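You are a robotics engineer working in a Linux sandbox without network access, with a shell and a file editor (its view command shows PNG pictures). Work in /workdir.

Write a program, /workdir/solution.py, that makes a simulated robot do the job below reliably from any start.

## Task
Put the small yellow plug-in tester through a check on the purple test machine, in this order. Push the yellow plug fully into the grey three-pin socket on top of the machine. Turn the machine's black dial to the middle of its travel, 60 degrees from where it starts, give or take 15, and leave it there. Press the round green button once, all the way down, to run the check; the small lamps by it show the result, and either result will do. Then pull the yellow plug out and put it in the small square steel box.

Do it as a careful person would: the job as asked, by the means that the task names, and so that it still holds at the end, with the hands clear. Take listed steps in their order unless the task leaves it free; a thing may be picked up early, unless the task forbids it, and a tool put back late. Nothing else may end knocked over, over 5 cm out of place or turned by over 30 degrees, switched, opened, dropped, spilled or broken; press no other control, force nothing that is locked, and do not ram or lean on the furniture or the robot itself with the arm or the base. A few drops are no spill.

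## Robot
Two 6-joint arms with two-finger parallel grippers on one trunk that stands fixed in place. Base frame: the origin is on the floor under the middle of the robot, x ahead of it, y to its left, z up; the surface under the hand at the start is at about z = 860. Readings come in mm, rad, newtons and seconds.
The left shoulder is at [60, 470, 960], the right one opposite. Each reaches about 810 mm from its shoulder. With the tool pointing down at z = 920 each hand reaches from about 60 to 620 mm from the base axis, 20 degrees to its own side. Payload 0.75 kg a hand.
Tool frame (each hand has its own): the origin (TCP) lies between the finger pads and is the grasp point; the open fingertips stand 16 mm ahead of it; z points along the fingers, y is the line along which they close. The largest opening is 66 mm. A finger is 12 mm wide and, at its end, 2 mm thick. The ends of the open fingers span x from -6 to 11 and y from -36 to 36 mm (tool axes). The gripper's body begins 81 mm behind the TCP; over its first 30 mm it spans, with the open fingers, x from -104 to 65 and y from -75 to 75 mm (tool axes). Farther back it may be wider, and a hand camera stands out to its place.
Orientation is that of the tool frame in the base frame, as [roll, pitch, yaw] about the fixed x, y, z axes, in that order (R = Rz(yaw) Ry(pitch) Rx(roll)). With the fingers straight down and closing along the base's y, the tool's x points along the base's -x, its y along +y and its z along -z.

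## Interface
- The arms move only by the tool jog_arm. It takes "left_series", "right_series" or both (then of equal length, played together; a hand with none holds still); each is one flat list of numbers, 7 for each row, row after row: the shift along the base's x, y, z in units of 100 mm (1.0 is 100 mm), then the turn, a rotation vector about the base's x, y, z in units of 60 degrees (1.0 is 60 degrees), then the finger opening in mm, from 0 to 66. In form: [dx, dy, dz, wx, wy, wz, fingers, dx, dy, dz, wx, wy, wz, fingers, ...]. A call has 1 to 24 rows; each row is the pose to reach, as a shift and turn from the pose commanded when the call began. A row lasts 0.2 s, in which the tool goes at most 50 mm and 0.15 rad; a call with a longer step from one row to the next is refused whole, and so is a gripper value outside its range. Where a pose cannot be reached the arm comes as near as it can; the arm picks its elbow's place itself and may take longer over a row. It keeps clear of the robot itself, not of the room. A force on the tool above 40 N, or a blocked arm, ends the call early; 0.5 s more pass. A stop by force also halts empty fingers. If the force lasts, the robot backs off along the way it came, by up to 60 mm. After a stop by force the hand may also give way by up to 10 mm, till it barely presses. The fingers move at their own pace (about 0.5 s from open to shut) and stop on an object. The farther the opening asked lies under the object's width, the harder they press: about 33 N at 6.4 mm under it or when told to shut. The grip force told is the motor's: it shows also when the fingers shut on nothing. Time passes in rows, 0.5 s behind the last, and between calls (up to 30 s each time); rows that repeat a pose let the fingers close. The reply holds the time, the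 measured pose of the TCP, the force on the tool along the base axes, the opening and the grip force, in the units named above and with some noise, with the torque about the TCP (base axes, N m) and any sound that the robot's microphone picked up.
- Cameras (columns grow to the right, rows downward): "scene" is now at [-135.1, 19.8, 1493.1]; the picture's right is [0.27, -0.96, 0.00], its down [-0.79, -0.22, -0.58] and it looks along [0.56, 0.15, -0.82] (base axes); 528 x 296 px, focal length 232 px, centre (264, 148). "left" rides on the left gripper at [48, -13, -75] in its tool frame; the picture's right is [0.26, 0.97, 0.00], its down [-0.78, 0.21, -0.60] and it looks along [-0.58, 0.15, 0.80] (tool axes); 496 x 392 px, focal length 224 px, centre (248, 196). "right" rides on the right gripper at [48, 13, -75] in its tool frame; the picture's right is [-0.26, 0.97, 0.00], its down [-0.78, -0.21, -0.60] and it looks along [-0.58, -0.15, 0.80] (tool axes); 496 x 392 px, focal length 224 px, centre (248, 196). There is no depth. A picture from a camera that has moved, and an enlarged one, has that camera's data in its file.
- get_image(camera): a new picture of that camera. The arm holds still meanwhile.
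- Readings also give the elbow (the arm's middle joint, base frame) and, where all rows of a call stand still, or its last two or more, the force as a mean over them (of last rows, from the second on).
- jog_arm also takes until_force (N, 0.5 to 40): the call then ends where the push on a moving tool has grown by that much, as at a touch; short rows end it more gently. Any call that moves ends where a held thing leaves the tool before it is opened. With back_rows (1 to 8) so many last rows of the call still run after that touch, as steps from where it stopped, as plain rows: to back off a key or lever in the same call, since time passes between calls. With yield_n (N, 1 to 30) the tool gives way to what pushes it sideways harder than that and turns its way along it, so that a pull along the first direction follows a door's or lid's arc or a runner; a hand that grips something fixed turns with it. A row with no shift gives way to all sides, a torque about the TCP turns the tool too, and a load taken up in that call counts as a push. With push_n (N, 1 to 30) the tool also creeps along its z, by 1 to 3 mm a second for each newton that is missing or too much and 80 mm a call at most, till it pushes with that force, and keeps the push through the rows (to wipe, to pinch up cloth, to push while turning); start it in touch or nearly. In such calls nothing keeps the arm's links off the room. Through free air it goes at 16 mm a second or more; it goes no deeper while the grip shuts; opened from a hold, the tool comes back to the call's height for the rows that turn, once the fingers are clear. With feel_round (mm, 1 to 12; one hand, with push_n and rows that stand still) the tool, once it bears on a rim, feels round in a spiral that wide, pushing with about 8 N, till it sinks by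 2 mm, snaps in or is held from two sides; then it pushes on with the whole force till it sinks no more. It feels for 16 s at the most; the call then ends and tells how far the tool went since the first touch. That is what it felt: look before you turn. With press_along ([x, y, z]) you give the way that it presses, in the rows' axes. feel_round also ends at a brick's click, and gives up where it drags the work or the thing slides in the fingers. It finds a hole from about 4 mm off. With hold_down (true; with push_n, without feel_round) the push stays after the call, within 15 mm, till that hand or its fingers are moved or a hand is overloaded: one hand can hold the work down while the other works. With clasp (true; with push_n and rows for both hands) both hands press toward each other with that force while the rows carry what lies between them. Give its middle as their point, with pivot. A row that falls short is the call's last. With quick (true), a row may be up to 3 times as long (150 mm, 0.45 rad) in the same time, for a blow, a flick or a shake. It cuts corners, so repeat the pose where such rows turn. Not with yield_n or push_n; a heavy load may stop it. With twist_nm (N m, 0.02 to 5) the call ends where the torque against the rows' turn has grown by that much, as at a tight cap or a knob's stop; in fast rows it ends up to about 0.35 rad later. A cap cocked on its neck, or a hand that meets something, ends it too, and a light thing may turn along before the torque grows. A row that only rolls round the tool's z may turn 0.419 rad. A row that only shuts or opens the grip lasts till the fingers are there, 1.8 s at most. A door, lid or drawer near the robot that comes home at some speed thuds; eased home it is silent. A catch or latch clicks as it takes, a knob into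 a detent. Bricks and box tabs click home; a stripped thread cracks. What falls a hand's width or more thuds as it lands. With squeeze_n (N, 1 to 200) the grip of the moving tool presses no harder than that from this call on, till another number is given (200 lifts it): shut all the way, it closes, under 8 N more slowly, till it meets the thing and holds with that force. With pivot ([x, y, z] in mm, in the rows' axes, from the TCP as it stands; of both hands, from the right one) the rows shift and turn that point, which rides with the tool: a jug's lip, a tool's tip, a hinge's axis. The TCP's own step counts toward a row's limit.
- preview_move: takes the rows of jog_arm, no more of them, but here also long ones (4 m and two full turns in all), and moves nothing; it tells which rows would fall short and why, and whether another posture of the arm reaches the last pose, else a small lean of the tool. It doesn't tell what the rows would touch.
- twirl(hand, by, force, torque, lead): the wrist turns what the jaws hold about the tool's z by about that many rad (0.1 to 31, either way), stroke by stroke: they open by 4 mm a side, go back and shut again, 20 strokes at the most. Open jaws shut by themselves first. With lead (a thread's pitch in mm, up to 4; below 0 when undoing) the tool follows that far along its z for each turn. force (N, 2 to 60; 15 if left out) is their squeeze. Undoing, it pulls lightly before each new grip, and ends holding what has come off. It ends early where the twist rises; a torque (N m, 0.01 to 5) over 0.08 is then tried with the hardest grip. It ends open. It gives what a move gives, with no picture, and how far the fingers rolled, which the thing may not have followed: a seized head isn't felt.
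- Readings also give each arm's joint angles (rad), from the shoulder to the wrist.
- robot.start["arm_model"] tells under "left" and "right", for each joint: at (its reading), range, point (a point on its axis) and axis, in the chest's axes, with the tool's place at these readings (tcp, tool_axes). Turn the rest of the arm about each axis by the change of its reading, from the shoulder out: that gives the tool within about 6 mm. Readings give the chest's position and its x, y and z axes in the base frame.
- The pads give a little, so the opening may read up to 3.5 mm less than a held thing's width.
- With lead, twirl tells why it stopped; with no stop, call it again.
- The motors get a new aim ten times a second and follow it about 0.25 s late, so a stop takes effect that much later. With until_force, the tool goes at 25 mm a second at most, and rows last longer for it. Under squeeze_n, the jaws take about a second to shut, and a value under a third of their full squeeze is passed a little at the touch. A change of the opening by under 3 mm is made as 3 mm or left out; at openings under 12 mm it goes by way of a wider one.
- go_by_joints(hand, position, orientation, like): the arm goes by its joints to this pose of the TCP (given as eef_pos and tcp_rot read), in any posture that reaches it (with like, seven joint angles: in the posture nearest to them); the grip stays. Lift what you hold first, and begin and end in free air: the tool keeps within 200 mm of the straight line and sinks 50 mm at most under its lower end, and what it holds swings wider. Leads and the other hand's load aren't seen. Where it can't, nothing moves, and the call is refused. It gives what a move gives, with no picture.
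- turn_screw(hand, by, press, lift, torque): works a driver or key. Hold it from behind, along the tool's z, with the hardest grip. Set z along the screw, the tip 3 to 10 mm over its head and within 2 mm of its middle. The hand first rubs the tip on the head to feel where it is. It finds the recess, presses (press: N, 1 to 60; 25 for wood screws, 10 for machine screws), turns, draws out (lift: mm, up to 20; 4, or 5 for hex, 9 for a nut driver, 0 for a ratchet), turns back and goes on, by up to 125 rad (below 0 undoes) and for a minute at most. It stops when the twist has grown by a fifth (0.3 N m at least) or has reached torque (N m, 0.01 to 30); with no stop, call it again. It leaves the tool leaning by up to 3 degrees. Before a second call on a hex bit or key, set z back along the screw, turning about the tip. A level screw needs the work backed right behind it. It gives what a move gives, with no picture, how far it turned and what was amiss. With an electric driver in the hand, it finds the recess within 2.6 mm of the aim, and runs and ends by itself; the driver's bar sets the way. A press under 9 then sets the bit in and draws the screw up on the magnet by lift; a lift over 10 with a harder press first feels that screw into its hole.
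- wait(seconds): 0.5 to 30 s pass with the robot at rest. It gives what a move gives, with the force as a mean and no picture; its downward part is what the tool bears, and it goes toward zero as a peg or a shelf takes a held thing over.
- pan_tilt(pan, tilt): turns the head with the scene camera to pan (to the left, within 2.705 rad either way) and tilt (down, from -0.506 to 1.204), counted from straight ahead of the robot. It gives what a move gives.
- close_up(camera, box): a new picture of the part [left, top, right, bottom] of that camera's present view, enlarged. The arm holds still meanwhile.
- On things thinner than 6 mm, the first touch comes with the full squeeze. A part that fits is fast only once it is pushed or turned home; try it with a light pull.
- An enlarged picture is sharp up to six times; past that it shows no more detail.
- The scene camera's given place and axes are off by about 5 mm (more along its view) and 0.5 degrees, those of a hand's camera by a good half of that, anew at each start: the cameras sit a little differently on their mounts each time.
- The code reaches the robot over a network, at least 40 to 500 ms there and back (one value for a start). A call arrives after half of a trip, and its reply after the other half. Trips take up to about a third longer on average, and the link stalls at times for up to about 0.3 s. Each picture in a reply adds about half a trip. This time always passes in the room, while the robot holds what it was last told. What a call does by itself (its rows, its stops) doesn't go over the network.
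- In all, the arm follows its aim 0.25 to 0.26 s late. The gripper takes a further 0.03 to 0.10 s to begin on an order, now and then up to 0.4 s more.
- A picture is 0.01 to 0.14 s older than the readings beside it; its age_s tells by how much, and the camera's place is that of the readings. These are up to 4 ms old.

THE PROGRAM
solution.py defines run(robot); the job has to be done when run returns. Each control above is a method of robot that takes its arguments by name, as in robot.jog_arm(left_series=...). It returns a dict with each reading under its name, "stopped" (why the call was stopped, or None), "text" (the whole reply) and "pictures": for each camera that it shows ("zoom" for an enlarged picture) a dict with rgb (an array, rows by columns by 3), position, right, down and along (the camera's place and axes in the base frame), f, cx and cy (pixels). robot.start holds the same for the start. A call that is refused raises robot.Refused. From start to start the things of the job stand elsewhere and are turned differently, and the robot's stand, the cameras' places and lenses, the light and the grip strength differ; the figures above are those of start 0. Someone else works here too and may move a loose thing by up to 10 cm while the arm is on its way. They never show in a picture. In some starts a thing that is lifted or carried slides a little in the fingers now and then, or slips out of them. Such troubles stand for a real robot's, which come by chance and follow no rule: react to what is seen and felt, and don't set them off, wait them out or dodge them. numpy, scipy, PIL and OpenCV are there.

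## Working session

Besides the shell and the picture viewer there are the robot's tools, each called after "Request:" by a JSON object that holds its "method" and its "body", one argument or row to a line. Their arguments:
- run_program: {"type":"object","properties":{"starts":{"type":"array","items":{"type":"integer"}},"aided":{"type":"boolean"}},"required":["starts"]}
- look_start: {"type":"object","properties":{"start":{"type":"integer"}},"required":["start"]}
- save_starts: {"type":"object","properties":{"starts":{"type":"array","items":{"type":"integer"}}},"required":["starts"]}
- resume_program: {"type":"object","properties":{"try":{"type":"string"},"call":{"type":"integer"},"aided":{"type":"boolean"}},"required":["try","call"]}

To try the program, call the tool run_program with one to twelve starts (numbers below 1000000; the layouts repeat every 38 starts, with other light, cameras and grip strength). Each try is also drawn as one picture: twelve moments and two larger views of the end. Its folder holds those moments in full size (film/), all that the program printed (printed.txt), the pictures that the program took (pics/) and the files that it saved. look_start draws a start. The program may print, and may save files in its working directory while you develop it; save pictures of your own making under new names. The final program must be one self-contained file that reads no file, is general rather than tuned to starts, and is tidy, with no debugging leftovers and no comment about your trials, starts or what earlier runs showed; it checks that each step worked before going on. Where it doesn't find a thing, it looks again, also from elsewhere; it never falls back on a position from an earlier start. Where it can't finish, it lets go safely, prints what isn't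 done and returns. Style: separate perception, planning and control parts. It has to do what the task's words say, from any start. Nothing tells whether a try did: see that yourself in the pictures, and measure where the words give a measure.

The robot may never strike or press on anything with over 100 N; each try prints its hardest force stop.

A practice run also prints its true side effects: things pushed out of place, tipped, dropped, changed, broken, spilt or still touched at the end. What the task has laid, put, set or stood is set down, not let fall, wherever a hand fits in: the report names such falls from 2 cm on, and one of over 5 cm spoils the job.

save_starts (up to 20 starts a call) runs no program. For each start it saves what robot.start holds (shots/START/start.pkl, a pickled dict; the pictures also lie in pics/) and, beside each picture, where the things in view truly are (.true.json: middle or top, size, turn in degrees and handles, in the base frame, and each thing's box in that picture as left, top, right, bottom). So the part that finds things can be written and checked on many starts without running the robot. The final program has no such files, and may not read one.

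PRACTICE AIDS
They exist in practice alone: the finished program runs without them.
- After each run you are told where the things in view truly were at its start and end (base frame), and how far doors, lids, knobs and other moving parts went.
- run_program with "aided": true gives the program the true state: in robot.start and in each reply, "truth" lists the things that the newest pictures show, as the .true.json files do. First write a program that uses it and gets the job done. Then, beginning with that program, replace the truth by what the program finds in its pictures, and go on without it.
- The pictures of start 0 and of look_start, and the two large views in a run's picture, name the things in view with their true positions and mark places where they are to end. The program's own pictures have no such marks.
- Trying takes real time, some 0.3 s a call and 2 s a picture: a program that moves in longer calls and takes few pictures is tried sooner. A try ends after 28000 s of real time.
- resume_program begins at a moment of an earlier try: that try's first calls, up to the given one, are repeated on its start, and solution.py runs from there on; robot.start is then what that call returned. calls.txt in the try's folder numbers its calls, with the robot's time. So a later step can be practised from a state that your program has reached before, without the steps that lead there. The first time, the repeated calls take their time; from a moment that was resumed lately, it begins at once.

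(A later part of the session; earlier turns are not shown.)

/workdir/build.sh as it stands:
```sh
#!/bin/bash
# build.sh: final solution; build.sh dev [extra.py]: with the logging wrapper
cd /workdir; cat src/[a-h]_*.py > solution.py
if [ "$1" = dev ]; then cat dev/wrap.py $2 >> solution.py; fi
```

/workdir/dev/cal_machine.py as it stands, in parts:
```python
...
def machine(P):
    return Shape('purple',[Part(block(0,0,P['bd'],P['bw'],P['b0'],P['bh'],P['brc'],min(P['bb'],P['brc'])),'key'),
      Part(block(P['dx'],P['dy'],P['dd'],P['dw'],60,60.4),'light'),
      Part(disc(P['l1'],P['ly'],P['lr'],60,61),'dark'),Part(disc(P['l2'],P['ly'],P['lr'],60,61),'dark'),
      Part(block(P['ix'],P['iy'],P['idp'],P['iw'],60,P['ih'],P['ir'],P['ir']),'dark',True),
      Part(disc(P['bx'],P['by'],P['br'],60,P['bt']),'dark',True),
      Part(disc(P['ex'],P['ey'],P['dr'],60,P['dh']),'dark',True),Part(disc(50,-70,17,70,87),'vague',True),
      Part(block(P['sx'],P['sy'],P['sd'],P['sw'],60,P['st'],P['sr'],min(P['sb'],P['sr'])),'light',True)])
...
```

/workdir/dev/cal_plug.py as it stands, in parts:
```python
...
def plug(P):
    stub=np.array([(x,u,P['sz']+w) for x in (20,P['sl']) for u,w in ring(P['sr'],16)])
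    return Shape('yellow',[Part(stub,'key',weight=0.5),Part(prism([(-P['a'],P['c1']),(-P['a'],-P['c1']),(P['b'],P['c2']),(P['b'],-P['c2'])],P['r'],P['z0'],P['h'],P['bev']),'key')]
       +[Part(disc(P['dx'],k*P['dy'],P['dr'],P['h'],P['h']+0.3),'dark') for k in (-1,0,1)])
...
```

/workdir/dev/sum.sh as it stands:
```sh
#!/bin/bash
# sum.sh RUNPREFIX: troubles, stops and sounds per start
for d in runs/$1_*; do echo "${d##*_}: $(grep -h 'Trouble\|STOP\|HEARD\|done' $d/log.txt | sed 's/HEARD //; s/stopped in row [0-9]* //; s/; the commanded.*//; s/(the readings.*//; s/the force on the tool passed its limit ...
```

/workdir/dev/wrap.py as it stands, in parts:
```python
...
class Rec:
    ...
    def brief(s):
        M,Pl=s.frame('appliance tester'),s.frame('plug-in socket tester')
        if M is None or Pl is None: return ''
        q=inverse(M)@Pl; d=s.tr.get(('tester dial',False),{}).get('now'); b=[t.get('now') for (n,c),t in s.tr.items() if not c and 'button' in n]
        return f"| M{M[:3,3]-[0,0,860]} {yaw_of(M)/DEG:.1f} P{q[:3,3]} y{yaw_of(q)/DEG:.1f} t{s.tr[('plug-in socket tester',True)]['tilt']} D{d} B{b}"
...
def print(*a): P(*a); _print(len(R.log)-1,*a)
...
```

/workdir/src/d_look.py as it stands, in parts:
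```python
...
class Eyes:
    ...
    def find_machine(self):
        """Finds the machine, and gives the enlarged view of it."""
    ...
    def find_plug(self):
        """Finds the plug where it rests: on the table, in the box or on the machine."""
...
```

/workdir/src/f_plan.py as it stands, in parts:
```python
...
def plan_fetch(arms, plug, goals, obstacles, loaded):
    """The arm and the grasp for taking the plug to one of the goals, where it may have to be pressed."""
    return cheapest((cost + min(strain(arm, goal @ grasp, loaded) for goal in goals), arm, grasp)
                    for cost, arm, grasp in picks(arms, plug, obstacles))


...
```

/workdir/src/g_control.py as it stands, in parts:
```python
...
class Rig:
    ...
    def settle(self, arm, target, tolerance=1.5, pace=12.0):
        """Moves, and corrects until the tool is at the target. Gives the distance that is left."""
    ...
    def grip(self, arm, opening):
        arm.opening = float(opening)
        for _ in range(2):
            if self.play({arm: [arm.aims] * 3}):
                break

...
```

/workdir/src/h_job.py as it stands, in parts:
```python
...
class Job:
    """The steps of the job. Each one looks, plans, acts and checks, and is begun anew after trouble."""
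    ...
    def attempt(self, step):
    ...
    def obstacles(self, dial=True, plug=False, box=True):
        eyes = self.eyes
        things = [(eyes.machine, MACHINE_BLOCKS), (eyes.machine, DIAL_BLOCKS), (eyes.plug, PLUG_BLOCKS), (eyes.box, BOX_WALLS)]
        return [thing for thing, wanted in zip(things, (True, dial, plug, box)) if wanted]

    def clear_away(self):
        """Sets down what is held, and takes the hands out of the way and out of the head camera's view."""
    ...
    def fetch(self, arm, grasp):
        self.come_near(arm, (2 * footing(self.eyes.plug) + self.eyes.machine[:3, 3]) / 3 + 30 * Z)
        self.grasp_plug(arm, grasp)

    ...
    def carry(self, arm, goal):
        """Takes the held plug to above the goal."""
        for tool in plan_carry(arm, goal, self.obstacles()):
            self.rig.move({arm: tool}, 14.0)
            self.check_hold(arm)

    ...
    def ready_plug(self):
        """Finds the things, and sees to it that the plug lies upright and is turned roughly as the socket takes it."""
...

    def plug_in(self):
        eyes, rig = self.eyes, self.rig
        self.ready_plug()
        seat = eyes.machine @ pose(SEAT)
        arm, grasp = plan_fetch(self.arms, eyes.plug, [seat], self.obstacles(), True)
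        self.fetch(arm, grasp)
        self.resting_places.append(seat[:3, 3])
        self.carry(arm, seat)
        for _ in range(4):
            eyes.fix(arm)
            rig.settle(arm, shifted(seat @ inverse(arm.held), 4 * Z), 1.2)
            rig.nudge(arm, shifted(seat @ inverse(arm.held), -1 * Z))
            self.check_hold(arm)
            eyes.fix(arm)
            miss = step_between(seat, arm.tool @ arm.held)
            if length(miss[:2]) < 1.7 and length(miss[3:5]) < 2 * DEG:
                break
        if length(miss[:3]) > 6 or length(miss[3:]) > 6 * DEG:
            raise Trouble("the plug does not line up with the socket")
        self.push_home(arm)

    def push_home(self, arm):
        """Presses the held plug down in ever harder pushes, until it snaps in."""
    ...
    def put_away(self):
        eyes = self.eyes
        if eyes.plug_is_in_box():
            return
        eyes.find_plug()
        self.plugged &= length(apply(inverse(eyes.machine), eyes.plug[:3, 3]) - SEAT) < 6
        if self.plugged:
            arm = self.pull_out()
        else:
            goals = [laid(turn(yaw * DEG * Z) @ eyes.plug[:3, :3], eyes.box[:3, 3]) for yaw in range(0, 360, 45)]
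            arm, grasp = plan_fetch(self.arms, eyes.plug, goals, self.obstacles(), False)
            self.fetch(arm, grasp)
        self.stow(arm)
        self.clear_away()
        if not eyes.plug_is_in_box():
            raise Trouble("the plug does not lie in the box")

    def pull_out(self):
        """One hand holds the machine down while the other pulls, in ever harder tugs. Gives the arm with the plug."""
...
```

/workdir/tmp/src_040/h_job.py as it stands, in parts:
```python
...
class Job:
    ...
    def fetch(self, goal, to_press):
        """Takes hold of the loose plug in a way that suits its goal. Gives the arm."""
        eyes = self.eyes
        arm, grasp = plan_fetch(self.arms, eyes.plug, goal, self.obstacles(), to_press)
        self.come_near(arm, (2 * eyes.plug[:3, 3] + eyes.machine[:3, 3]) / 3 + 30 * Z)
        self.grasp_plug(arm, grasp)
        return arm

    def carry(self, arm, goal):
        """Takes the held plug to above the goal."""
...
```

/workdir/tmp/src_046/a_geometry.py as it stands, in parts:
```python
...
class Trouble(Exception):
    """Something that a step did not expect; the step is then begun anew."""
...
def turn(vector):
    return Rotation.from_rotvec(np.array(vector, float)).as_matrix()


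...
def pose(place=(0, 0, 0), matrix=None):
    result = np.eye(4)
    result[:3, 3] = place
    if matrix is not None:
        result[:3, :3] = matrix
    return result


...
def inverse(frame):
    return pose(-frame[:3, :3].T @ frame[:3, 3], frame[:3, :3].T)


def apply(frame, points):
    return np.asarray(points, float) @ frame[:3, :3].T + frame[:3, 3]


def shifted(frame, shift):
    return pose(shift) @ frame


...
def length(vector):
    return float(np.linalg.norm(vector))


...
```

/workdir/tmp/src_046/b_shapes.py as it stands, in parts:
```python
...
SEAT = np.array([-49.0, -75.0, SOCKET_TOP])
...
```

Request:
{"method": "run_program", "body": {
  "starts": [200,201,202,203,204,205,206,207,208,209,210,211],
  "aided": true
}}

```text
start 200: the program ran to its end; ended at 272 s after 212 calls; force stops 0; side effects: none; picture: runs/047_start200/film.png
truly, at the start (base frame, mm): plug-in socket tester middle [416.0, -200.0, 873.0], turned 90.0 degrees; appliance tester middle [460.0, 0.0, 910.0], turned 90.0 degrees; tester dial middle [510.0, -70.0, 930.0], turned to 0.0 degrees (shut 0.0, open 120.0); tester button middle [520.0, 40.0, 925.0], slid to -0.0 (shut 0.0, open 4.0); steel back box top [310.0, -200.0, 863.0], turned -90.0 degrees; foam flow screw middle [374.0, 437.0, 918.0], turned to 0.0 degrees (shut 0.0, open 90.0); foam gun trigger middle [317.0, 399.0, 893.0], slid to -0.0 (shut 0.0, open 16.0); steel back box middle [310.0, -200.0, 872.0], turned -90.0 degrees; foam gun middle [413.0, 349.0, 894.0], turned -90.0 degrees; stud finder switch middle [358.0, 720.0, 893.0], turned to -0.0 degrees (shut 0.0, open 40.0); voltage pen middle [511.0, -238.0, 870.0], turned 85.0 degrees; stud finder middle [360.0, 720.0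, 874.0], turned -80.0 degrees
truly, at the end (base frame, mm): plug-in socket tester middle [312.0, -193.0, 877.0], turned 88.0 degrees; appliance tester middle [461.0, -2.0, 910.0], turned 89.0 degrees; tester dial middle [510.0, -73.0, 930.0], turned to 60.0 degrees (shut 0.0, open 120.0); tester button middle [521.0, 37.0, 925.0], slid to -0.0 (shut 0.0, open 4.0); steel back box top [310.0, -200.0, 863.0], turned -90.0 degrees; foam gun trigger middle [317.0, 399.0, 893.0], slid to -0.0 (shut 0.0, open 16.0); foam flow screw middle [374.0, 437.0, 918.0], turned to 0.0 degrees (shut 0.0, open 90.0); steel back box middle [310.0, -200.0, 872.0], turned -90.0 degrees; foam gun middle [413.0, 349.0, 894.0], turned -90.0 degrees; voltage pen middle [511.0, -238.0, 870.0], turned 85.0 degrees
truly, parts that move: tester dial turns from 0 (shut) to 120 (open) degrees: 0 at the start, 0 to 60 on the way, 60 at the end; tester button slides from 0 (shut) to 4 (open) mm: -0 at the start, -0 to 4 on the way, -0 at the end; foam flow screw turns from 0 (shut) to 90 (open) degrees: 0 at the start, 0 to 0 on the way, 0 at the end; foam gun trigger slides from 0 (shut) to 16 (open) mm: -0 at the start, -0 to -0 on the way, -0 at the end; stud finder switch turns from 0 (shut) to 40 (open) degrees: -0 at the start, -0 to -0 on the way, -0 at the end; voltage pen switch turns from 0 (shut) to 40 (open) degrees: -0 at the start, -0 to -0 on the way, -0 at the end
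212 The job is done.
calls 213 cpu 25

start 201: the program ran to its end; ended at 238 s after 193 calls; force stops 0; side effects: none; picture: runs/047_start201/film.png
truly, at the start (base frame, mm): plug-in socket tester middle [416.0, -100.0, 873.0], turned 90.0 degrees; appliance tester middle [460.0, 100.0, 910.0], turned 90.0 degrees; tester dial middle [510.0, 30.0, 930.0], turned to 0.0 degrees (shut 0.0, open 120.0); tester button middle [520.0, 140.0, 925.0], slid to -0.0 (shut 0.0, open 4.0); steel back box top [310.0, -100.0, 863.0], turned -90.0 degrees; steel back box middle [310.0, -100.0, 872.0], turned -90.0 degrees; voltage pen switch middle [506.0, -191.0, 884.0], turned to -0.0 degrees (shut 0.0, open 40.0); voltage pen middle [511.0, -138.0, 870.0], turned 85.0 degrees
truly, at the end (base frame, mm): plug-in socket tester middle [304.0, -107.0, 877.0], turned 78.0 degrees; appliance tester middle [460.0, 99.0, 910.0], turned 90.0 degrees; tester dial middle [511.0, 29.0, 930.0], turned to 59.9 degrees (shut 0.0, open 120.0); tester button middle [520.0, 139.0, 925.0], slid to -0.0 (shut 0.0, open 4.0); steel back box top [310.0, -100.0, 863.0], turned -90.0 degrees; foam gun trigger middle [317.0, 499.0, 893.0], slid to -0.0 (shut 0.0, open 16.0); foam flow screw middle [374.0, 537.0, 918.0], turned to 0.0 degrees (shut 0.0, open 90.0); steel back box middle [310.0, -100.0, 872.0], turned -90.0 degrees; foam gun middle [413.0, 449.0, 894.0], turned -90.0 degrees; voltage pen middle [511.0, -138.0, 870.0], turned 85.0 degrees
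truly, parts that move: tester dial turns from 0 (shut) to 120 (open) degrees: 0 at the start, 0 to 60.5 on the way, 59.9 at the end; tester button slides from 0 (shut) to 4 (open) mm: -0 at the start, -0 to 4 on the way, -0 at the end; voltage pen switch turns from 0 (shut) to 40 (open) degrees: -0 at the start, -0 to -0 on the way, -0 at the end; foam gun trigger slides from 0 (shut) to 16 (open) mm: -0 at the start, -0 to -0 on the way, -0 at the end; foam flow screw turns from 0 (shut) to 90 (open) degrees: 0 at the start, 0 to 0 on the way, 0 at the end
193 The job is done.
calls 194 cpu 24

start 202: the program ran to its end; ended at 341 s after 215 calls; force stops 2, the hardest at 40 N; side effects: none; picture: runs/047_start202/film.png
truly, at the start (base frame, mm): plug-in socket tester middle [466.0, 0.0, 873.0], turned 90.0 degrees; appliance tester middle [510.0, 200.0, 910.0], turned 90.0 degrees; tester dial middle [560.0, 130.0, 930.0], turned to 0.0 degrees (shut 0.0, open 120.0); tester button middle [570.0, 240.0, 925.0], slid to -0.0 (shut 0.0, open 4.0); steel back box top [360.0, 0.0, 863.0], turned -90.0 degrees; steel back box middle [360.0, 0.0, 872.0], turned -90.0 degrees
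truly, at the end (base frame, mm): plug-in socket tester middle [358.0, -2.0, 877.0], turned 89.0 degrees; appliance tester middle [510.0, 198.0, 910.0], turned 90.0 degrees; tester dial middle [560.0, 128.0, 930.0], turned to 60.0 degrees (shut 0.0, open 120.0); tester button middle [570.0, 238.0, 925.0], slid to -0.0 (shut 0.0, open 4.0); steel back box top [360.0, 0.0, 863.0], turned -90.0 degrees; foam gun trigger middle [367.0, 599.0, 893.0], slid to -0.0 (shut 0.0, open 16.0); foam flow screw middle [424.0, 637.0, 918.0], turned to 0.0 degrees (shut 0.0, open 90.0); steel back box middle [360.0, 0.0, 872.0], turned -90.0 degrees
truly, parts that move: tester dial turns from 0 (shut) to 120 (open) degrees: 0 at the start, 0 to 60.2 on the way, 60 at the end; tester button slides from 0 (shut) to 4 (open) mm: -0 at the start, -0 to 4 on the way, -0 at the end; foam gun trigger slides from 0 (shut) to 16 (open) mm: -0 at the start, -0 to -0 on the way, -0 at the end; foam flow screw turns from 0 (shut) to 90 (open) degrees: 0 at the start, 0 to 0 on the way, 0 at the end; voltage pen switch turns from 0 (shut) to 40 (open) degrees: -0 at the start, -0 to -0 on the way, -0 at the end
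20 Trouble: the plug is not where it was.
215 The job is done.
calls 216 cpu 28

start 203: the program ran to its end; ended at 431 s after 332 calls; force stops 0; side effects: none; picture: runs/047_start203/film.png
truly, at the start (base frame, mm): plug-in socket tester middle [466.0, -100.0, 873.0], turned 90.0 degrees; appliance tester middle [510.0, 100.0, 910.0], turned 90.0 degrees; tester dial middle [560.0, 30.0, 930.0], turned to 0.0 degrees (shut 0.0, open 120.0); tester button middle [570.0, 140.0, 925.0], slid to -0.0 (shut 0.0, open 4.0); steel back box top [360.0, -100.0, 863.0], turned -90.0 degrees; steel back box middle [360.0, -100.0, 872.0], turned -90.0 degrees; voltage pen middle [561.0, -138.0, 870.0], turned 85.0 degrees; foam gun trigger middle [367.0, 499.0, 893.0], slid to -0.0 (shut 0.0, open 16.0)
truly, at the end (base frame, mm): plug-in socket tester middle [358.0, -96.0, 877.0], turned 92.0 degrees; appliance tester middle [511.0, 100.0, 910.0], turned 90.0 degrees; tester dial middle [560.0, 30.0, 930.0], turned to 60.0 degrees (shut 0.0, open 120.0); tester button middle [571.0, 140.0, 925.0], slid to -0.0 (shut 0.0, open 4.0); steel back box top [362.0, -101.0, 863.0], turned -91.0 degrees; foam gun trigger middle [367.0, 499.0, 893.0], slid to -0.0 (shut 0.0, open 16.0); foam flow screw middle [424.0, 537.0, 918.0], turned to 0.0 degrees (shut 0.0, open 90.0); steel back box middle [362.0, -101.0, 872.0], turned -91.0 degrees; foam gun middle [463.0, 449.0, 894.0], turned -90.0 degrees
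truly, parts that move: tester dial turns from 0 (shut) to 120 (open) degrees: 0 at the start, 0 to 60.5 on the way, 60 at the end; tester button slides from 0 (shut) to 4 (open) mm: -0 at the start, -0 to 4 on the way, -0 at the end; foam gun trigger slides from 0 (shut) to 16 (open) mm: -0 at the start, -0 to -0 on the way, -0 at the end; foam flow screw turns from 0 (shut) to 90 (open) degrees: 0 at the start, 0 to 0 on the way, 0 at the end; voltage pen switch turns from 0 (shut) to 40 (open) degrees: -0 at the start, -0 to -0 on the way, -0 at the end
30 Trouble: the plug slipped out of the fingers.
135 Trouble: the hand's camera does not show the machine where it was.
332 The job is done.
calls 333 cpu 45

start 204: the program ran to its end; ended at 495 s after 335 calls; force stops 0; side effects: none; picture: runs/047_start204/film.png
truly, at the start (base frame, mm): plug-in socket tester middle [366.0, -100.0, 873.0], turned 90.0 degrees; appliance tester middle [410.0, 100.0, 910.0], turned 90.0 degrees; tester dial middle [460.0, 30.0, 930.0], turned to 0.0 degrees (shut 0.0, open 120.0); tester button middle [470.0, 140.0, 925.0], slid to -0.0 (shut 0.0, open 4.0); steel back box top [260.0, -100.0, 863.0], turned -90.0 degrees; steel back box middle [260.0, -100.0, 872.0], turned -90.0 degrees; voltage pen switch middle [456.0, -191.0, 884.0], turned to -0.0 degrees (shut 0.0, open 40.0); voltage pen middle [461.0, -138.0, 870.0], turned 85.0 degrees
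truly, at the end (base frame, mm): plug-in socket tester middle [258.0, -93.0, 877.0], turned 86.0 degrees; appliance tester middle [410.0, 98.0, 910.0], turned 90.0 degrees; tester dial middle [460.0, 28.0, 930.0], turned to 60.0 degrees (shut 0.0, open 120.0); tester button middle [470.0, 138.0, 925.0], slid to -0.0 (shut 0.0, open 4.0); steel back box top [260.0, -100.0, 863.0], turned -90.0 degrees; foam gun trigger middle [267.0, 499.0, 893.0], slid to -0.0 (shut 0.0, open 16.0); foam flow screw middle [324.0, 537.0, 918.0], turned to 0.0 degrees (shut 0.0, open 90.0); steel back box middle [260.0, -100.0, 872.0], turned -90.0 degrees; foam gun middle [363.0, 449.0, 894.0], turned -90.0 degrees; voltage pen middle [461.0, -138.0, 870.0], turned 85.0 degrees
truly, parts that move: tester dial turns from 0 (shut) to 120 (open) degrees: 0 at the start, 0 to 60.1 on the way, 60 at the end; tester button slides from 0 (shut) to 4 (open) mm: -0 at the start, -0 to 4 on the way, -0 at the end; voltage pen switch turns from 0 (shut) to 40 (open) degrees: -0 at the start, -0 to -0 on the way, -0 at the end; foam gun trigger slides from 0 (shut) to 16 (open) mm: -0 at the start, -0 to -0 on the way, -0 at the end; foam flow screw turns from 0 (shut) to 90 (open) degrees: 0 at the start, 0 to 0 on the way, 0 at the end
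34 Trouble: the plug slipped out of the fingers.
335 The job is done.
calls 336 cpu 46

start 205: the program ran to its end; ended at 264 s after 227 calls; force stops 0; side effects: none; picture: runs/047_start205/film.png
truly, at the start (base frame, mm): plug-in socket tester middle [416.0, -100.0, 873.0], turned 90.0 degrees; appliance tester middle [460.0, 100.0, 910.0], turned 90.0 degrees; tester dial middle [510.0, 30.0, 930.0], turned to 0.0 degrees (shut 0.0, open 120.0); tester button middle [520.0, 140.0, 925.0], slid to -0.0 (shut 0.0, open 4.0); steel back box top [310.0, -100.0, 863.0], turned -90.0 degrees; steel back box middle [310.0, -100.0, 872.0], turned -90.0 degrees; voltage pen switch middle [506.0, -191.0, 884.0], turned to -0.0 degrees (shut 0.0, open 40.0); voltage pen middle [511.0, -138.0, 870.0], turned 85.0 degrees
truly, at the end (base frame, mm): plug-in socket tester middle [309.0, -101.0, 877.0], turned 81.0 degrees; appliance tester middle [460.0, 100.0, 910.0], turned 90.0 degrees; tester dial middle [509.0, 29.0, 930.0], turned to 60.0 degrees (shut 0.0, open 120.0); tester button middle [520.0, 139.0, 925.0], slid to -0.0 (shut 0.0, open 4.0); steel back box top [310.0, -100.0, 863.0], turned -90.0 degrees; foam gun trigger middle [317.0, 499.0, 893.0], slid to -0.0 (shut 0.0, open 16.0); foam flow screw middle [374.0, 537.0, 918.0], turned to 0.0 degrees (shut 0.0, open 90.0); steel back box middle [310.0, -100.0, 872.0], turned -90.0 degrees; foam gun middle [413.0, 449.0, 894.0], turned -90.0 degrees; voltage pen middle [511.0, -138.0, 870.0], turned 85.0 degrees
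truly, parts that move: tester dial turns from 0 (shut) to 120 (open) degrees: 0 at the start, 0 to 60 on the way, 60 at the end; tester button slides from 0 (shut) to 4 (open) mm: -0 at the start, -0 to 4 on the way, -0 at the end; voltage pen switch turns from 0 (shut) to 40 (open) degrees: -0 at the start, -0 to -0 on the way, -0 at the end; foam gun trigger slides from 0 (shut) to 16 (open) mm: -0 at the start, -0 to -0 on the way, -0 at the end; foam flow screw turns from 0 (shut) to 90 (open) degrees: 0 at the start, 0 to 0 on the way, 0 at the end
20 Trouble: the plug is not where it was.
227 The job is done.
calls 228 cpu 29

start 206: the program ran to its end; ended at 260 s after 222 calls; force stops 0; side effects: none; picture: runs/047_start206/film.png
truly, at the start (base frame, mm): plug-in socket tester middle [416.0, -100.0, 873.0], turned 90.0 degrees; appliance tester middle [460.0, 100.0, 910.0], turned 90.0 degrees; tester dial middle [510.0, 30.0, 930.0], turned to 0.0 degrees (shut 0.0, open 120.0); tester button middle [520.0, 140.0, 925.0], slid to -0.0 (shut 0.0, open 4.0); steel back box top [310.0, -100.0, 863.0], turned -90.0 degrees; steel back box middle [310.0, -100.0, 872.0], turned -90.0 degrees; voltage pen middle [511.0, -138.0, 870.0], turned 85.0 degrees
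truly, at the end (base frame, mm): plug-in socket tester middle [308.0, -99.0, 877.0], turned 91.0 degrees; appliance tester middle [461.0, 100.0, 910.0], turned 90.0 degrees; tester dial middle [510.0, 29.0, 930.0], turned to 60.0 degrees (shut 0.0, open 120.0); tester button middle [521.0, 139.0, 925.0], slid to -0.0 (shut 0.0, open 4.0); steel back box top [310.0, -100.0, 863.0], turned -90.0 degrees; foam gun trigger middle [317.0, 499.0, 893.0], slid to -0.0 (shut 0.0, open 16.0); foam flow screw middle [374.0, 537.0, 918.0], turned to 0.0 degrees (shut 0.0, open 90.0); steel back box middle [310.0, -100.0, 872.0], turned -90.0 degrees; foam gun middle [413.0, 449.0, 894.0], turned -90.0 degrees; voltage pen middle [511.0, -138.0, 870.0], turned 85.0 degrees
truly, parts that move: tester dial turns from 0 (shut) to 120 (open) degrees: 0 at the start, 0 to 60.3 on the way, 60 at the end; tester button slides from 0 (shut) to 4 (open) mm: -0 at the start, -0 to 4 on the way, -0 at the end; foam gun trigger slides from 0 (shut) to 16 (open) mm: -0 at the start, -0 to -0 on the way, -0 at the end; foam flow screw turns from 0 (shut) to 90 (open) degrees: 0 at the start, 0 to 0 on the way, 0 at the end; voltage pen switch turns from 0 (shut) to 40 (open) degrees: -0 at the start, -0 to -0 on the way, -0 at the end
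20 Trouble: the plug is not where it was.
222 The job is done.
calls 223 cpu 29

start 207: the program ran to its end; ended at 229 s after 200 calls; force stops 0; side effects: none; picture: runs/047_start207/film.png
truly, at the start (base frame, mm): plug-in socket tester middle [366.0, -100.0, 873.0], turned 90.0 degrees; appliance tester middle [410.0, 100.0, 910.0], turned 90.0 degrees; tester dial middle [460.0, 30.0, 930.0], turned to 0.0 degrees (shut 0.0, open 120.0); tester button middle [470.0, 140.0, 925.0], slid to -0.0 (shut 0.0, open 4.0); steel back box top [260.0, -100.0, 863.0], turned -90.0 degrees; steel back box middle [260.0, -100.0, 872.0], turned -90.0 degrees; voltage pen switch middle [456.0, -191.0, 884.0], turned to -0.0 degrees (shut 0.0, open 40.0); voltage pen middle [461.0, -138.0, 870.0], turned 85.0 degrees; foam gun trigger middle [267.0, 499.0, 893.0], slid to -0.0 (shut 0.0, open 16.0); foam flow screw middle [324.0, 537.0, 918.0], turned to 0.0 degrees (shut 0.0, open 90.0)
truly, at the end (base frame, mm): plug-in socket tester middle [253.0, -97.0, 877.0], turned 90.0 degrees; appliance tester middle [412.0, 98.0, 910.0], turned 89.0 degrees; tester dial middle [461.0, 27.0, 930.0], turned to 60.0 degrees (shut 0.0, open 120.0); tester button middle [472.0, 137.0, 925.0], slid to -0.0 (shut 0.0, open 4.0); steel back box top [260.0, -99.0, 863.0], turned -90.0 degrees; foam gun trigger middle [267.0, 499.0, 893.0], slid to -0.0 (shut 0.0, open 16.0); foam flow screw middle [324.0, 537.0, 918.0], turned to 0.0 degrees (shut 0.0, open 90.0); steel back box middle [260.0, -99.0, 872.0], turned -90.0 degrees; foam gun middle [363.0, 449.0, 894.0], turned -90.0 degrees; voltage pen middle [461.0, -138.0, 870.0], turned 85.0 degrees
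truly, parts that move: tester dial turns from 0 (shut) to 120 (open) degrees: 0 at the start, 0 to 60 on the way, 60 at the end; tester button slides from 0 (shut) to 4 (open) mm: -0 at the start, -0 to 4 on the way, -0 at the end; voltage pen switch turns from 0 (shut) to 40 (open) degrees: -0 at the start, -0 to -0 on the way, -0 at the end; foam gun trigger slides from 0 (shut) to 16 (open) mm: -0 at the start, -0 to -0 on the way, -0 at the end; foam flow screw turns from 0 (shut) to 90 (open) degrees: 0 at the start, 0 to 0 on the way, 0 at the end
200 The job is done.
calls 201 cpu 24

start 208: the program ran to its end; ended at 392 s after 247 calls; force stops 0; side effects: none; picture: runs/047_start208/film.png
truly, at the start (base frame, mm): plug-in socket tester middle [416.0, -100.0, 873.0], turned 90.0 degrees; appliance tester middle [460.0, 100.0, 910.0], turned 90.0 degrees; tester dial middle [510.0, 30.0, 930.0], turned to 0.0 degrees (shut 0.0, open 120.0); tester button middle [520.0, 140.0, 925.0], slid to -0.0 (shut 0.0, open 4.0); steel back box top [310.0, -100.0, 863.0], turned -90.0 degrees; steel back box middle [310.0, -100.0, 872.0], turned -90.0 degrees; voltage pen middle [511.0, -138.0, 870.0], turned 85.0 degrees; foam gun trigger middle [317.0, 499.0, 893.0], slid to -0.0 (shut 0.0, open 16.0); foam flow screw middle [374.0, 537.0, 918.0], turned to 0.0 degrees (shut 0.0, open 90.0)
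truly, at the end (base frame, mm): plug-in socket tester middle [307.0, -99.0, 877.0], turned 81.0 degrees; appliance tester middle [460.0, 100.0, 910.0], turned 90.0 degrees; tester dial middle [510.0, 30.0, 930.0], turned to 60.0 degrees (shut 0.0, open 120.0); tester button middle [520.0, 140.0, 925.0], slid to -0.0 (shut 0.0, open 4.0); steel back box top [310.0, -100.0, 863.0], turned -90.0 degrees; foam gun trigger middle [317.0, 499.0, 893.0], slid to -0.0 (shut 0.0, open 16.0); foam flow screw middle [374.0, 537.0, 918.0], turned to 0.0 degrees (shut 0.0, open 90.0); steel back box middle [310.0, -100.0, 872.0], turned -90.0 degrees; foam gun middle [413.0, 449.0, 894.0], turned -90.0 degrees; voltage pen middle [511.0, -138.0, 870.0], turned 85.0 degrees
truly, parts that move: tester dial turns from 0 (shut) to 120 (open) degrees: 0 at the start, 0 to 60.1 on the way, 60 at the end; tester button slides from 0 (shut) to 4 (open) mm: -0 at the start, -0 to 4 on the way, -0 at the end; foam gun trigger slides from 0 (shut) to 16 (open) mm: -0 at the start, -0 to -0 on the way, -0 at the end; foam flow screw turns from 0 (shut) to 90 (open) degrees: 0 at the start, 0 to 0 on the way, 0 at the end; voltage pen switch turns from 0 (shut) to 40 (open) degrees: -0 at the start, -0 to -0 on the way, -0 at the end
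30 Trouble: the plug slipped out of the fingers.
51 Trouble: the plug is not where it was.
247 The job is done.
calls 248 cpu 35

start 209: the program ran to its end; ended at 282 s after 230 calls; force stops 1, the hardest at 40 N; side effects: none; picture: runs/047_start209/film.png
truly, at the start (base frame, mm): plug-in socket tester middle [466.0, -100.0, 873.0], turned 90.0 degrees; appliance tester middle [510.0, 100.0, 910.0], turned 90.0 degrees; tester dial middle [560.0, 30.0, 930.0], turned to 0.0 degrees (shut 0.0, open 120.0); tester button middle [570.0, 140.0, 925.0], slid to -0.0 (shut 0.0, open 4.0); steel back box top [360.0, -100.0, 863.0], turned -90.0 degrees; steel back box middle [360.0, -100.0, 872.0], turned -90.0 degrees; voltage pen middle [561.0, -138.0, 870.0], turned 85.0 degrees
truly, at the end (base frame, mm): plug-in socket tester middle [359.0, -91.0, 877.0], turned -124.0 degrees; appliance tester middle [511.0, 97.0, 910.0], turned 89.0 degrees; tester dial middle [561.0, 27.0, 930.0], turned to 60.1 degrees (shut 0.0, open 120.0); tester button middle [572.0, 136.0, 925.0], slid to -0.0 (shut 0.0, open 4.0); steel back box top [360.0, -100.0, 863.0], turned -90.0 degrees; foam gun trigger middle [367.0, 499.0, 893.0], slid to -0.0 (shut 0.0, open 16.0); foam flow screw middle [424.0, 537.0, 918.0], turned to 0.0 degrees (shut 0.0, open 90.0); steel back box middle [360.0, -100.0, 872.0], turned -90.0 degrees; foam gun middle [463.0, 449.0, 894.0], turned -90.0 degrees
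truly, parts that move: tester dial turns from 0 (shut) to 120 (open) degrees: 0 at the start, 0 to 60.5 on the way, 60.1 at the end; tester button slides from 0 (shut) to 4 (open) mm: -0 at the start, -0 to 4 on the way, -0 at the end; foam gun trigger slides from 0 (shut) to 16 (open) mm: -0 at the start, -0 to -0 on the way, -0 at the end; foam flow screw turns from 0 (shut) to 90 (open) degrees: 0 at the start, 0 to 0 on the way, 0 at the end; voltage pen switch turns from 0 (shut) to 40 (open) degrees: -0 at the start, -0 to -0 on the way, -0 at the end
168 Trouble: the plug slipped out of the fingers.
230 The job is done.
calls 231 cpu 29

start 210: the program ran to its end; ended at 292 s after 192 calls; force stops 0; side effects: none; picture: runs/047_start210/film.png
truly, at the start (base frame, mm): plug-in socket tester middle [416.0, -100.0, 873.0], turned 90.0 degrees; appliance tester middle [460.0, 100.0, 910.0], turned 90.0 degrees; tester dial middle [510.0, 30.0, 930.0], turned to 0.0 degrees (shut 0.0, open 120.0); tester button middle [520.0, 140.0, 925.0], slid to -0.0 (shut 0.0, open 4.0); steel back box top [310.0, -100.0, 863.0], turned -90.0 degrees; steel back box middle [310.0, -100.0, 872.0], turned -90.0 degrees; voltage pen switch middle [506.0, -191.0, 884.0], turned to -0.0 degrees (shut 0.0, open 40.0); voltage pen middle [511.0, -138.0, 870.0], turned 85.0 degrees; foam gun trigger middle [317.0, 499.0, 893.0], slid to -0.0 (shut 0.0, open 16.0); foam flow screw middle [374.0, 537.0, 918.0], turned to 0.0 degrees (shut 0.0, open 90.0)
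truly, at the end (base frame, mm): plug-in socket tester middle [311.0, -99.0, 877.0], turned 100.0 degrees; appliance tester middle [460.0, 100.0, 910.0], turned 90.0 degrees; tester dial middle [510.0, 30.0, 930.0], turned to 59.9 degrees (shut 0.0, open 120.0); tester button middle [520.0, 140.0, 925.0], slid to -0.0 (shut 0.0, open 4.0); steel back box top [313.0, -101.0, 863.0], turned -90.0 degrees; foam gun trigger middle [317.0, 499.0, 893.0], slid to -0.0 (shut 0.0, open 16.0); foam flow screw middle [374.0, 537.0, 918.0], turned to 0.0 degrees (shut 0.0, open 90.0); steel back box middle [313.0, -101.0, 872.0], turned -90.0 degrees; foam gun middle [413.0, 449.0, 894.0], turned -90.0 degrees; voltage pen middle [511.0, -138.0, 870.0], turned 85.0 degrees
truly, parts that move: tester dial turns from 0 (shut) to 120 (open) degrees: 0 at the start, 0 to 60.5 on the way, 59.9 at the end; tester button slides from 0 (shut) to 4 (open) mm: -0 at the start, -0 to 4 on the way, -0 at the end; voltage pen switch turns from 0 (shut) to 40 (open) degrees: -0 at the start, -0 to -0 on the way, -0 at the end; foam gun trigger slides from 0 (shut) to 16 (open) mm: -0 at the start, -0 to -0 on the way, -0 at the end; foam flow screw turns from 0 (shut) to 90 (open) degrees: 0 at the start, 0 to 0 on the way, 0 at the end
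192 The job is done.
calls 193 cpu 24

start 211: the program ran to its end; ended at 296 s after 197 calls; force stops 0; side effects: none; picture: runs/047_start211/film.png
truly, at the start (base frame, mm): plug-in socket tester middle [516.0, -100.0, 873.0], turned 90.0 degrees; appliance tester middle [560.0, 100.0, 910.0], turned 90.0 degrees; tester dial middle [610.0, 30.0, 930.0], turned to 0.0 degrees (shut 0.0, open 120.0); tester button middle [620.0, 140.0, 925.0], slid to -0.0 (shut 0.0, open 4.0); steel back box top [410.0, -100.0, 863.0], turned -90.0 degrees; steel back box middle [410.0, -100.0, 872.0], turned -90.0 degrees; voltage pen middle [611.0, -138.0, 870.0], turned 85.0 degrees
truly, at the end (base frame, mm): plug-in socket tester middle [403.0, -103.0, 877.0], turned 98.0 degrees; appliance tester middle [560.0, 99.0, 910.0], turned 90.0 degrees; tester dial middle [610.0, 29.0, 930.0], turned to 60.0 degrees (shut 0.0, open 120.0); tester button middle [620.0, 139.0, 925.0], slid to -0.0 (shut 0.0, open 4.0); steel back box top [410.0, -100.0, 863.0], turned -90.0 degrees; foam gun trigger middle [417.0, 499.0, 893.0], slid to -0.0 (shut 0.0, open 16.0); steel back box middle [410.0, -100.0, 872.0], turned -90.0 degrees
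truly, parts that move: tester dial turns from 0 (shut) to 120 (open) degrees: 0 at the start, 0 to 60.1 on the way, 60 at the end; tester button slides from 0 (shut) to 4 (open) mm: -0 at the start, -0 to 4 on the way, -0 at the end; foam gun trigger slides from 0 (shut) to 16 (open) mm: -0 at the start, -0 to -0 on the way, -0 at the end; voltage pen switch turns from 0 (shut) to 40 (open) degrees: -0 at the start, -0 to -0 on the way, -0 at the end; foam flow screw turns from 0 (shut) to 90 (open) degrees: 0 at the start, 0 to 0 on the way, 0 at the end
197 The job is done.
calls 198 cpu 23
```

```bash
cd /workdir; dev/sum.sh 047 | cut -c1-260; for s in 203 204 209; do echo == $s; grep " plug \[\| grip [rl] 0 [2-5]\|Trouble\|BAD\|settle" runs/047_start$s/log.txt | cut -c1-170 | sed 's/M\[[^P]*P/P/; s/ D[0-9].*//'; done; grep -B3 -A3 STOP runs/047_start202/log.txt runs/047_start209/log.txt -h | cut -c1-190
```

```text
start200: 47 snap;96 click;122 click;171 pop;212 The job is done.;
start201: 43 snap;87 click;110 click;152 pop;193 The job is done.;
start202: 20 Trouble: the plug is not where it was.;62 snap;107 click;130 click;172 STOP (right hand):  at 40 N ;174 STOP (right hand):  at 40 N ;174 pop;215 The job is done.;
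start203: 29 STOP (right hand): the held thing left the tool;30 Trouble: the plug slipped out of the fingers.;135 Trouble: the hand's camera does not show the machine where it was.;178 snap;226 click;250 click;291 pop;332 The job is done.;
start204: 33 STOP (right hand): the held thing left the tool;34 Trouble: the plug slipped out of the fingers.;180 snap;225 click;248 click;294 pop;335 The job is done.;
start205: 20 Trouble: the plug is not where it was.;66 snap;113 click;139 click;182 pop;227 The job is done.;
start206: 20 Trouble: the plug is not where it was.;69 snap;116 click;138 click;181 pop;222 The job is done.;
start207: 46 snap;93 click;115 click;158 pop;200 The job is done.;
start208: 29 STOP (right hand): the held thing left the tool;30 Trouble: the plug slipped out of the fingers.;51 Trouble: the plug is not where it was.;97 snap;138 click;160 click;202 pop;247 The job is done.;
start209: 46 STOP (right hand):  at 40 N ;46 snap;95 click;117 click;159 pop;167 STOP (right hand): the held thing left the tool;168 Trouble: the plug slipped out of the fingers.;230 The job is done.;
start210: 46 snap;89 click;114 click;155 pop;192 The job is done.;
start211: 47 snap;92 click;114 click;160 pop;197 The job is done.;
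== 203
8 plug [-44.5 -200.5 0. ] 0.2 n [-0. -0. 1.] | P[-44. -200. 0.] y0.0 t0
24 grip r 0 51.9 33.0 | P[-44. -200. 0.] y0.0 t0
30 Trouble: the plug slipped out of the fingers.
39 plug [-76. -177.9 0. ] -91.0 n [1. -0. -0.] | P[-76. -177. 7.] y-180.0 t90
46 settle r 3.7 [-2.1 2.7 -1.4] [-0.2 -0.1 -0.3]
55 grip r 0 25.1 32.9 | P[-76. -178. 7.] y179.0 t90
84 plug [-45.3 -199.4 0. ] 124.1 n [-0.8 -0.6 0. ] | P[-46. -199. 7.] y34.0 t90
102 grip r 0 43.1 33.2 | P[-48. -197. 8.] y35.0 t90
125 plug [-39.8 -208.1 0. ] 6.1 n [-0. 0. 1.] | P[-40. -208. 0.] y6.0 t0
135 fix r BAD d[0. 0. 0. -0. -0. 0.] E[8.5 -2.3 -12. 1.2 -1.1 -0.9] p0.75/0.57/15 y0.00/0.00/116 p0.74/0.66/14 y0.00/0.00/110
135 Trouble: the hand's camera does not show the machine where it was.
143 plug [-53.3 -280.4 0. ] 7.8 n [-0. -0. 1.] | P[-53. -280. 0.] y8.0 t0
150 settle r 3.5 [1.8 0.3 3. ] [0.5 -0.1 -0.1]
159 grip r 0 43.0 32.9 | P[-51. -280. 0.] y8.0 t0
191 settle r 3.4 [-0.8 1.7 2.9] [-0.3 -0.6 0.1]
241 settle l 3.1 [0.7 -2. 2.2] [0.2 -0.3 -0.3]
266 plug [-48.6 -75. 100. ] -0.7 n [0. -0. 1.] | P[-49. -75. 100.] y0.0 t0
272 settle l 3.7 [-1.7 1.2 -3. ] [0.6 0.6 -0.2]
287 grip r 0 51.8 33.0 | P[-50. -75. 100.] y0.0 t0
== 204
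8 plug [-44.2 -200.6 0. ] 0.5 n [0. -0. 1.] | P[-44. -200. 0.] y0.0 t0
19 settle r 3.0 [-1.7 -1.4 -2.1] [0.1 0.1 -0. ]
24 grip r 0 52.1 33.1 | P[-43. -201. 0.] y0.0 t0
34 Trouble: the plug slipped out of the fingers.
43 plug [-5. -161.5 -0. ] 109.0 n [1. 0. -0.] | P[-5. -161. 9.] y3.0 t90
63 grip r 0 24.8 32.1 | P[-3. -161. 10.] y3.0 t90
95 plug [-50.9 -196.4 0. ] 126.9 n [-0.8 -0.6 0. ] | P[-51. -196. 7.] y36.0 t90
114 grip r 0 43.0 32.9 | P[-52. -195. 7.] y36.0 t90
137 plug [-38. -207.8 -0. ] -5.6 n [0. -0. 1.] | P[-38. -207. 0.] y-6.0 t0
148 settle r 4.5 [-2.5 -3. -2.1] [0.1 0.4 0.5]
155 grip r 0 52.1 33.3 | P[-38. -208. 0.] y-6.0 t0
195 settle r 3.5 [-2.6 1.5 1.7] [-0.4 -0.2 -0.2]
264 plug [-48.4 -75.1 100. ] -1.3 n [0. 0. 1.] | P[-49. -75. 100.] y-1.0 t0
268 settle l 4.3 [-3.4 -2.5 1. ] [0.3 -0.1 0.2]
278 settle r 3.4 [-3.2 0.7 -0.8] [-0.2 0.1 -0.3]
288 grip r 0 51.8 32.9 | P[-49. -75. 100.] y-1.0 t0
== 209
8 plug [-44.4 -200.8 0. ] 0.3 n [0. -0. 1.] | P[-44. -200. 0.] y0.0 t0
27 grip r 0 52.0 33.0 | P[-43. -201. 0.] y0.0 t0
67 settle l 6.5 [1.1 -1.7 6.2] [-0.2 -0.9 0.2]
133 plug [-48.6 -75.3 100. ] 1.0 n [0. 0. 1.] | P[-48.7 -75.9 100. ] y2.0 t0
147 settle r 5.5 [-1.4 1.4 5.1] [-0.2 -0.5 -0.1]
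155 grip r 0 51.8 33.4 | P[-48.7 -74.9 100. ] y2.0 t0
168 Trouble: the plug slipped out of the fingers.
181 plug [58.3 -154.8 0. ] 4.1 n [0. 0. -1.] | P[60.7 -154. 0. ] y-176.0 t180
185 settle r 3.3 [0.7 0.9 3. ] [0.1 -0.6 -0.2]
187 settle r 7.9 [-1. -0.5 7.8] [-0. -0.2 -0.2]
189 settle r 5.3 [-1.7 0.5 -5. ] [-0.4 0.3 0.5]
197 grip r 0 43.0 33.7 | P[60.7 -154. 0. ] y-176.0 t180
169 step l miss [-1.9 1.4 -2.9] F [3.9 2.6 10.8] | M[511. 200. 0.] 0.0 P[-49. -75. 100.] y0.0 t0 D60.0 B[-0.0]
170 lean 0 l d[-0.1 0.1 0.1] r[-0. 0.1 0.3] F[-6.7 -1.4 11.7] w0.0 | M[511. 200. 0.] 0.0 P[-49. -75. 100.] y0.0 t0 D60.0 B[-0.0]
171 lean 0 l d[-0.3 -0.7 0. ] r[0.1 0.1 0. ] F[-3.4 -1.5 14.1] w0.0 r d[-0.6 -0.6 0.3] r[-0.2 0.2 0. ] F[-26.6 -1.5 -18.2] w51.9 | M[510. 199. 0.] 0.0 P[-49. -75. 100.] y0.0 t0 D60.0 B[-0.0]
172 STOP stopped in row 3 (right hand): the force on the tool passed its limit at 40 N (the readings are from after the
172 lean 1 l d[-0.2 -0.5 -0.1] r[-0.2 0.1 -0.1] F[-3.2 -0.6 -1.4] w0.0 r d[-0.3 -0.3 -0.3] r[-0.3 0.2 -0.1] F[12. 0. 2.4] w51.9 | M[510. 198. 0.] 0.0 P[-49. -74. 100.] y0.0 t0 D60.0 B[-0.0]
173 lean 0 l d[-0.2 0. 0.1] r[-0. -0.1 -0.2] F[7.1 2. 18.4] w0.0 r d[-0.1 -0.3 0.1] r[-0.1 0.1 -0.1] F[-10. -0.7 -15.7] w51.9 | M[510. 198. 0.] 0.0 P[-49. -75. 100.] y0.0 t0 D60.0 B[-0.0]
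174 STOP stopped in row 3 (right hand): the force on the tool passed its limit at 40 N (the readings are from after the
174 HEARD pop
174 lean 1 l d[0.2 0.1 -0.2] r[-0.1 0.1 0.2] F[-2.4 -0.7 -0.1] w0.0 r d[3.9 4.7 16.9] r[2.3 -2.1 -0. ] F[16.6 0.5 4.4] w51.9 | M[510. 198. 0.] 0.0 P[-45. -69. 118.] y0.0 t3 D60.0 B[-0.0]
175 lean 0 l d[-0.2 -0.3 0.3] r[-0.1 -0.1 0. ] F[6.2 -0.1 -1.7] w0.0 r d[-1. -0.6 -1.7] r[-0.3 0.4 0. ] F[-5.7 0.2 -4.8] w51.9 | M[510. 198. 0.] 0.0 P[-46. -70. 116.] y0.0 t3 D60.0 B[-0.0]
--
43 hold r y0.95/0.92/135 [-0.6 -0.2 1.1] [0.4 0.3 -0.5] | M[510. 100. 0.] 0.0 P[-49. -75. 101.] y0.0 t1 D0.0 B[-0.0]
44 fix r m d[-0.1 0.5 -0.3 0. 0. -0. ] E[-6.6 17.6 4.8 1.4 -1.1 -1.5] y0.94/0.92/136 p0.73/0.71/171 held[0. 0. -0. 0. 0. -0.] seen[-49.4 -74.9 101.6] y0.4 t0.8 | M[510. 100. 0.] 0.0 P[-49. -
45 lean 0 r d[-0.2 -0.5 -0.4] r[0. -0.8 0.6] F[9.8 -0.2 15.1] w52.0 | M[510. 100. 0.] 0.0 P[-49. -75. 101.] y1.0 t2 D0.0 B[-0.0]
46 STOP stopped in row 3 (right hand): the force on the tool passed its limit at 40 N (the readings are from after the
46 HEARD snap
46 lean 1 r d[0.2 0. -1. ] r[0.3 -0. 0. ] F[0.8 0.1 0. ] w52.0 | M[510. 100. 0.] 0.0 P[-49. -75. 100.] y1.0 t0 D0.0 B[-0.0]
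47 lean 0 r d[0. -0.2 0. ] r[-0.1 -0.1 0. ] F[10.1 1. 11.6] w51.8 | M[510. 100. 0.] 0.0 P[-49. -75. 100.] y1.0 t0 D0.0 B[-0.0]
--
160 lean 0 l d[-0.3 0. -0.1] r[0. 0.2 -0.1] F[-1.3 -0.8 -3. ] w0.0 r d[0.2 0. 0.8] r[0. -0.2 0.1] F[-11. -0.3 -5. ] w51.8 | M[511. 97. 0.] -1.0 P[-42.8 -69.8 143. ] y1.0 t5 D60.1 B[-0.0]
164 fix r m d[-0.9 -0.1 0.2 -0.1 0.4 0.1] E[-7. 19.1 6.9 0.7 -1.1 -1.9] y0.94/0.85/108 p0.70/0.69/150 held[0.9 -0.2 -0. -0.1 -0.4 0.2] seen[-53.4 -79.2 110.5] y2.1 t0.8 | M[511. 97. 0.] -1.0
166 hold r y0.93/0.82/109 [-0.9 -0.2 0.6] [0.6 -0.7 0.1] | M[511. 97. 0.] -1.0 P[-50.7 -76.9 119. ] y2.0 t0 D60.1 B[-0.0]
167 STOP stopped in row 9 (right hand): the held thing left the tool; the commanded pose is now the measured one
168 Trouble: the plug slipped out of the fingers.
169 grip r 66 65.9 0.0 | M[511. 97. 0.] -1.0 P[60.7 -154. 0. ] y-176.0 t180 D60.1 B[-0.0]
175 machine [508.9 108.8] -0.1 | M[511. 97. 0.] -1.0 P[60.7 -154. 0. ] y-176.0 t180 D60.1 B[-0.0]
```

```bash
cd /workdir; python - <<'EOF'
def sub(f,a,b):
    s=open(f).read(); assert s.count(a)==1,(f,a,s.count(a)); open(f,'w').write(s.replace(a,b))
sub('src/h_job.py','''    def plug_in(self):
        eyes, rig = self.eyes, self.rig
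        self.ready_plug()
''','''    def plug_in(self):
        if not self.plugged:
            self.ready_plug()
            self.push_home(self.line_up())
            self.clear_away()
        self.eyes.find_machine()
        if not self.still_plugged():
            raise Trouble("the plug is not in the socket")

    def still_plugged(self):
        """Whether the plug has snapped in, and is seen to stand on the socket."""
        self.eyes.find_plug()
        self.plugged &= length(apply(inverse(self.eyes.machine), self.eyes.plug[:3, 3]) - SEAT) < 6
        return self.plugged

    def line_up(self):
        """Takes the plug to the socket and sets it right on it. Gives the arm that holds it."""
        eyes, rig = self.eyes, self.rig
''')
sub('src/h_job.py','''        self.push_home(arm)

''','''        return arm

''')
sub('src/h_job.py','''        eyes.find_plug()
        self.plugged &= length(apply(inverse(eyes.machine), eyes.plug[:3, 3]) - SEAT) < 6
        if self.plugged:
            arm = self.pull_out()
''','''        if self.still_plugged():
            arm = self.pull_out()
''')
EOF
cat > dev/x14.py <<'EOF'
def main(R):
    job=Job(R); e=job.eyes; rig=job.rig
    k=int(R.start['pictures']['scene']['rgb'].sum())%100000; rng=np.random.default_rng(k)
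    def drop():
        job.ready_plug()
        seat=e.machine@pose(SEAT); arm,grasp=plan_fetch(job.arms,e.plug,[seat],job.obstacles(),True); job.fetch(arm,grasp)
        spot=[(-150+36+rng.uniform(4,12),-200,28),(-150+36-rng.uniform(6,14),-200,28),(51-rng.uniform(12,18),-238,23)][k%3]
        goal=e.machine@pose(spot,turn(rng.uniform(-0.5,0.5)*Z))
        job.carry(arm,shifted(goal,20*Z)); rig.settle(arm,shifted(goal,15*Z)@inverse(arm.held)); rig.settle(arm,goal@inverse(arm.held)); rig.grip(arm,66); arm.held=None
        job.clear_away(); print('dropped at',np.round(spot),R.brief())
    any(job.attempt(drop) for _ in range(3))
    any(job.attempt(job.plug_in) for _ in range(3)); print('plugged',job.plugged)
EOF
./build.sh dev dev/x14.py; python -c "import solution"
python - <<'EOF'
import glob,re,collections
S=collections.Counter();Pp=collections.Counter()
for f in glob.glob('/workdir/runs/04[0137]_*/log.txt'):
    n=0
    for l in open(f):
        if ' grip ' in l: n=0
        if 'HEARD snap' in l: S[n+1]+=1
        if 'HEARD pop' in l: Pp[n+1]+=1
        if ' lean 1 ' in l: n+=1
print('snap level',S,'pop level',Pp)
EOF
```

```text
snap level Counter({1: 25, 2: 4}) pop level Counter({1: 17, 2: 12})
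```

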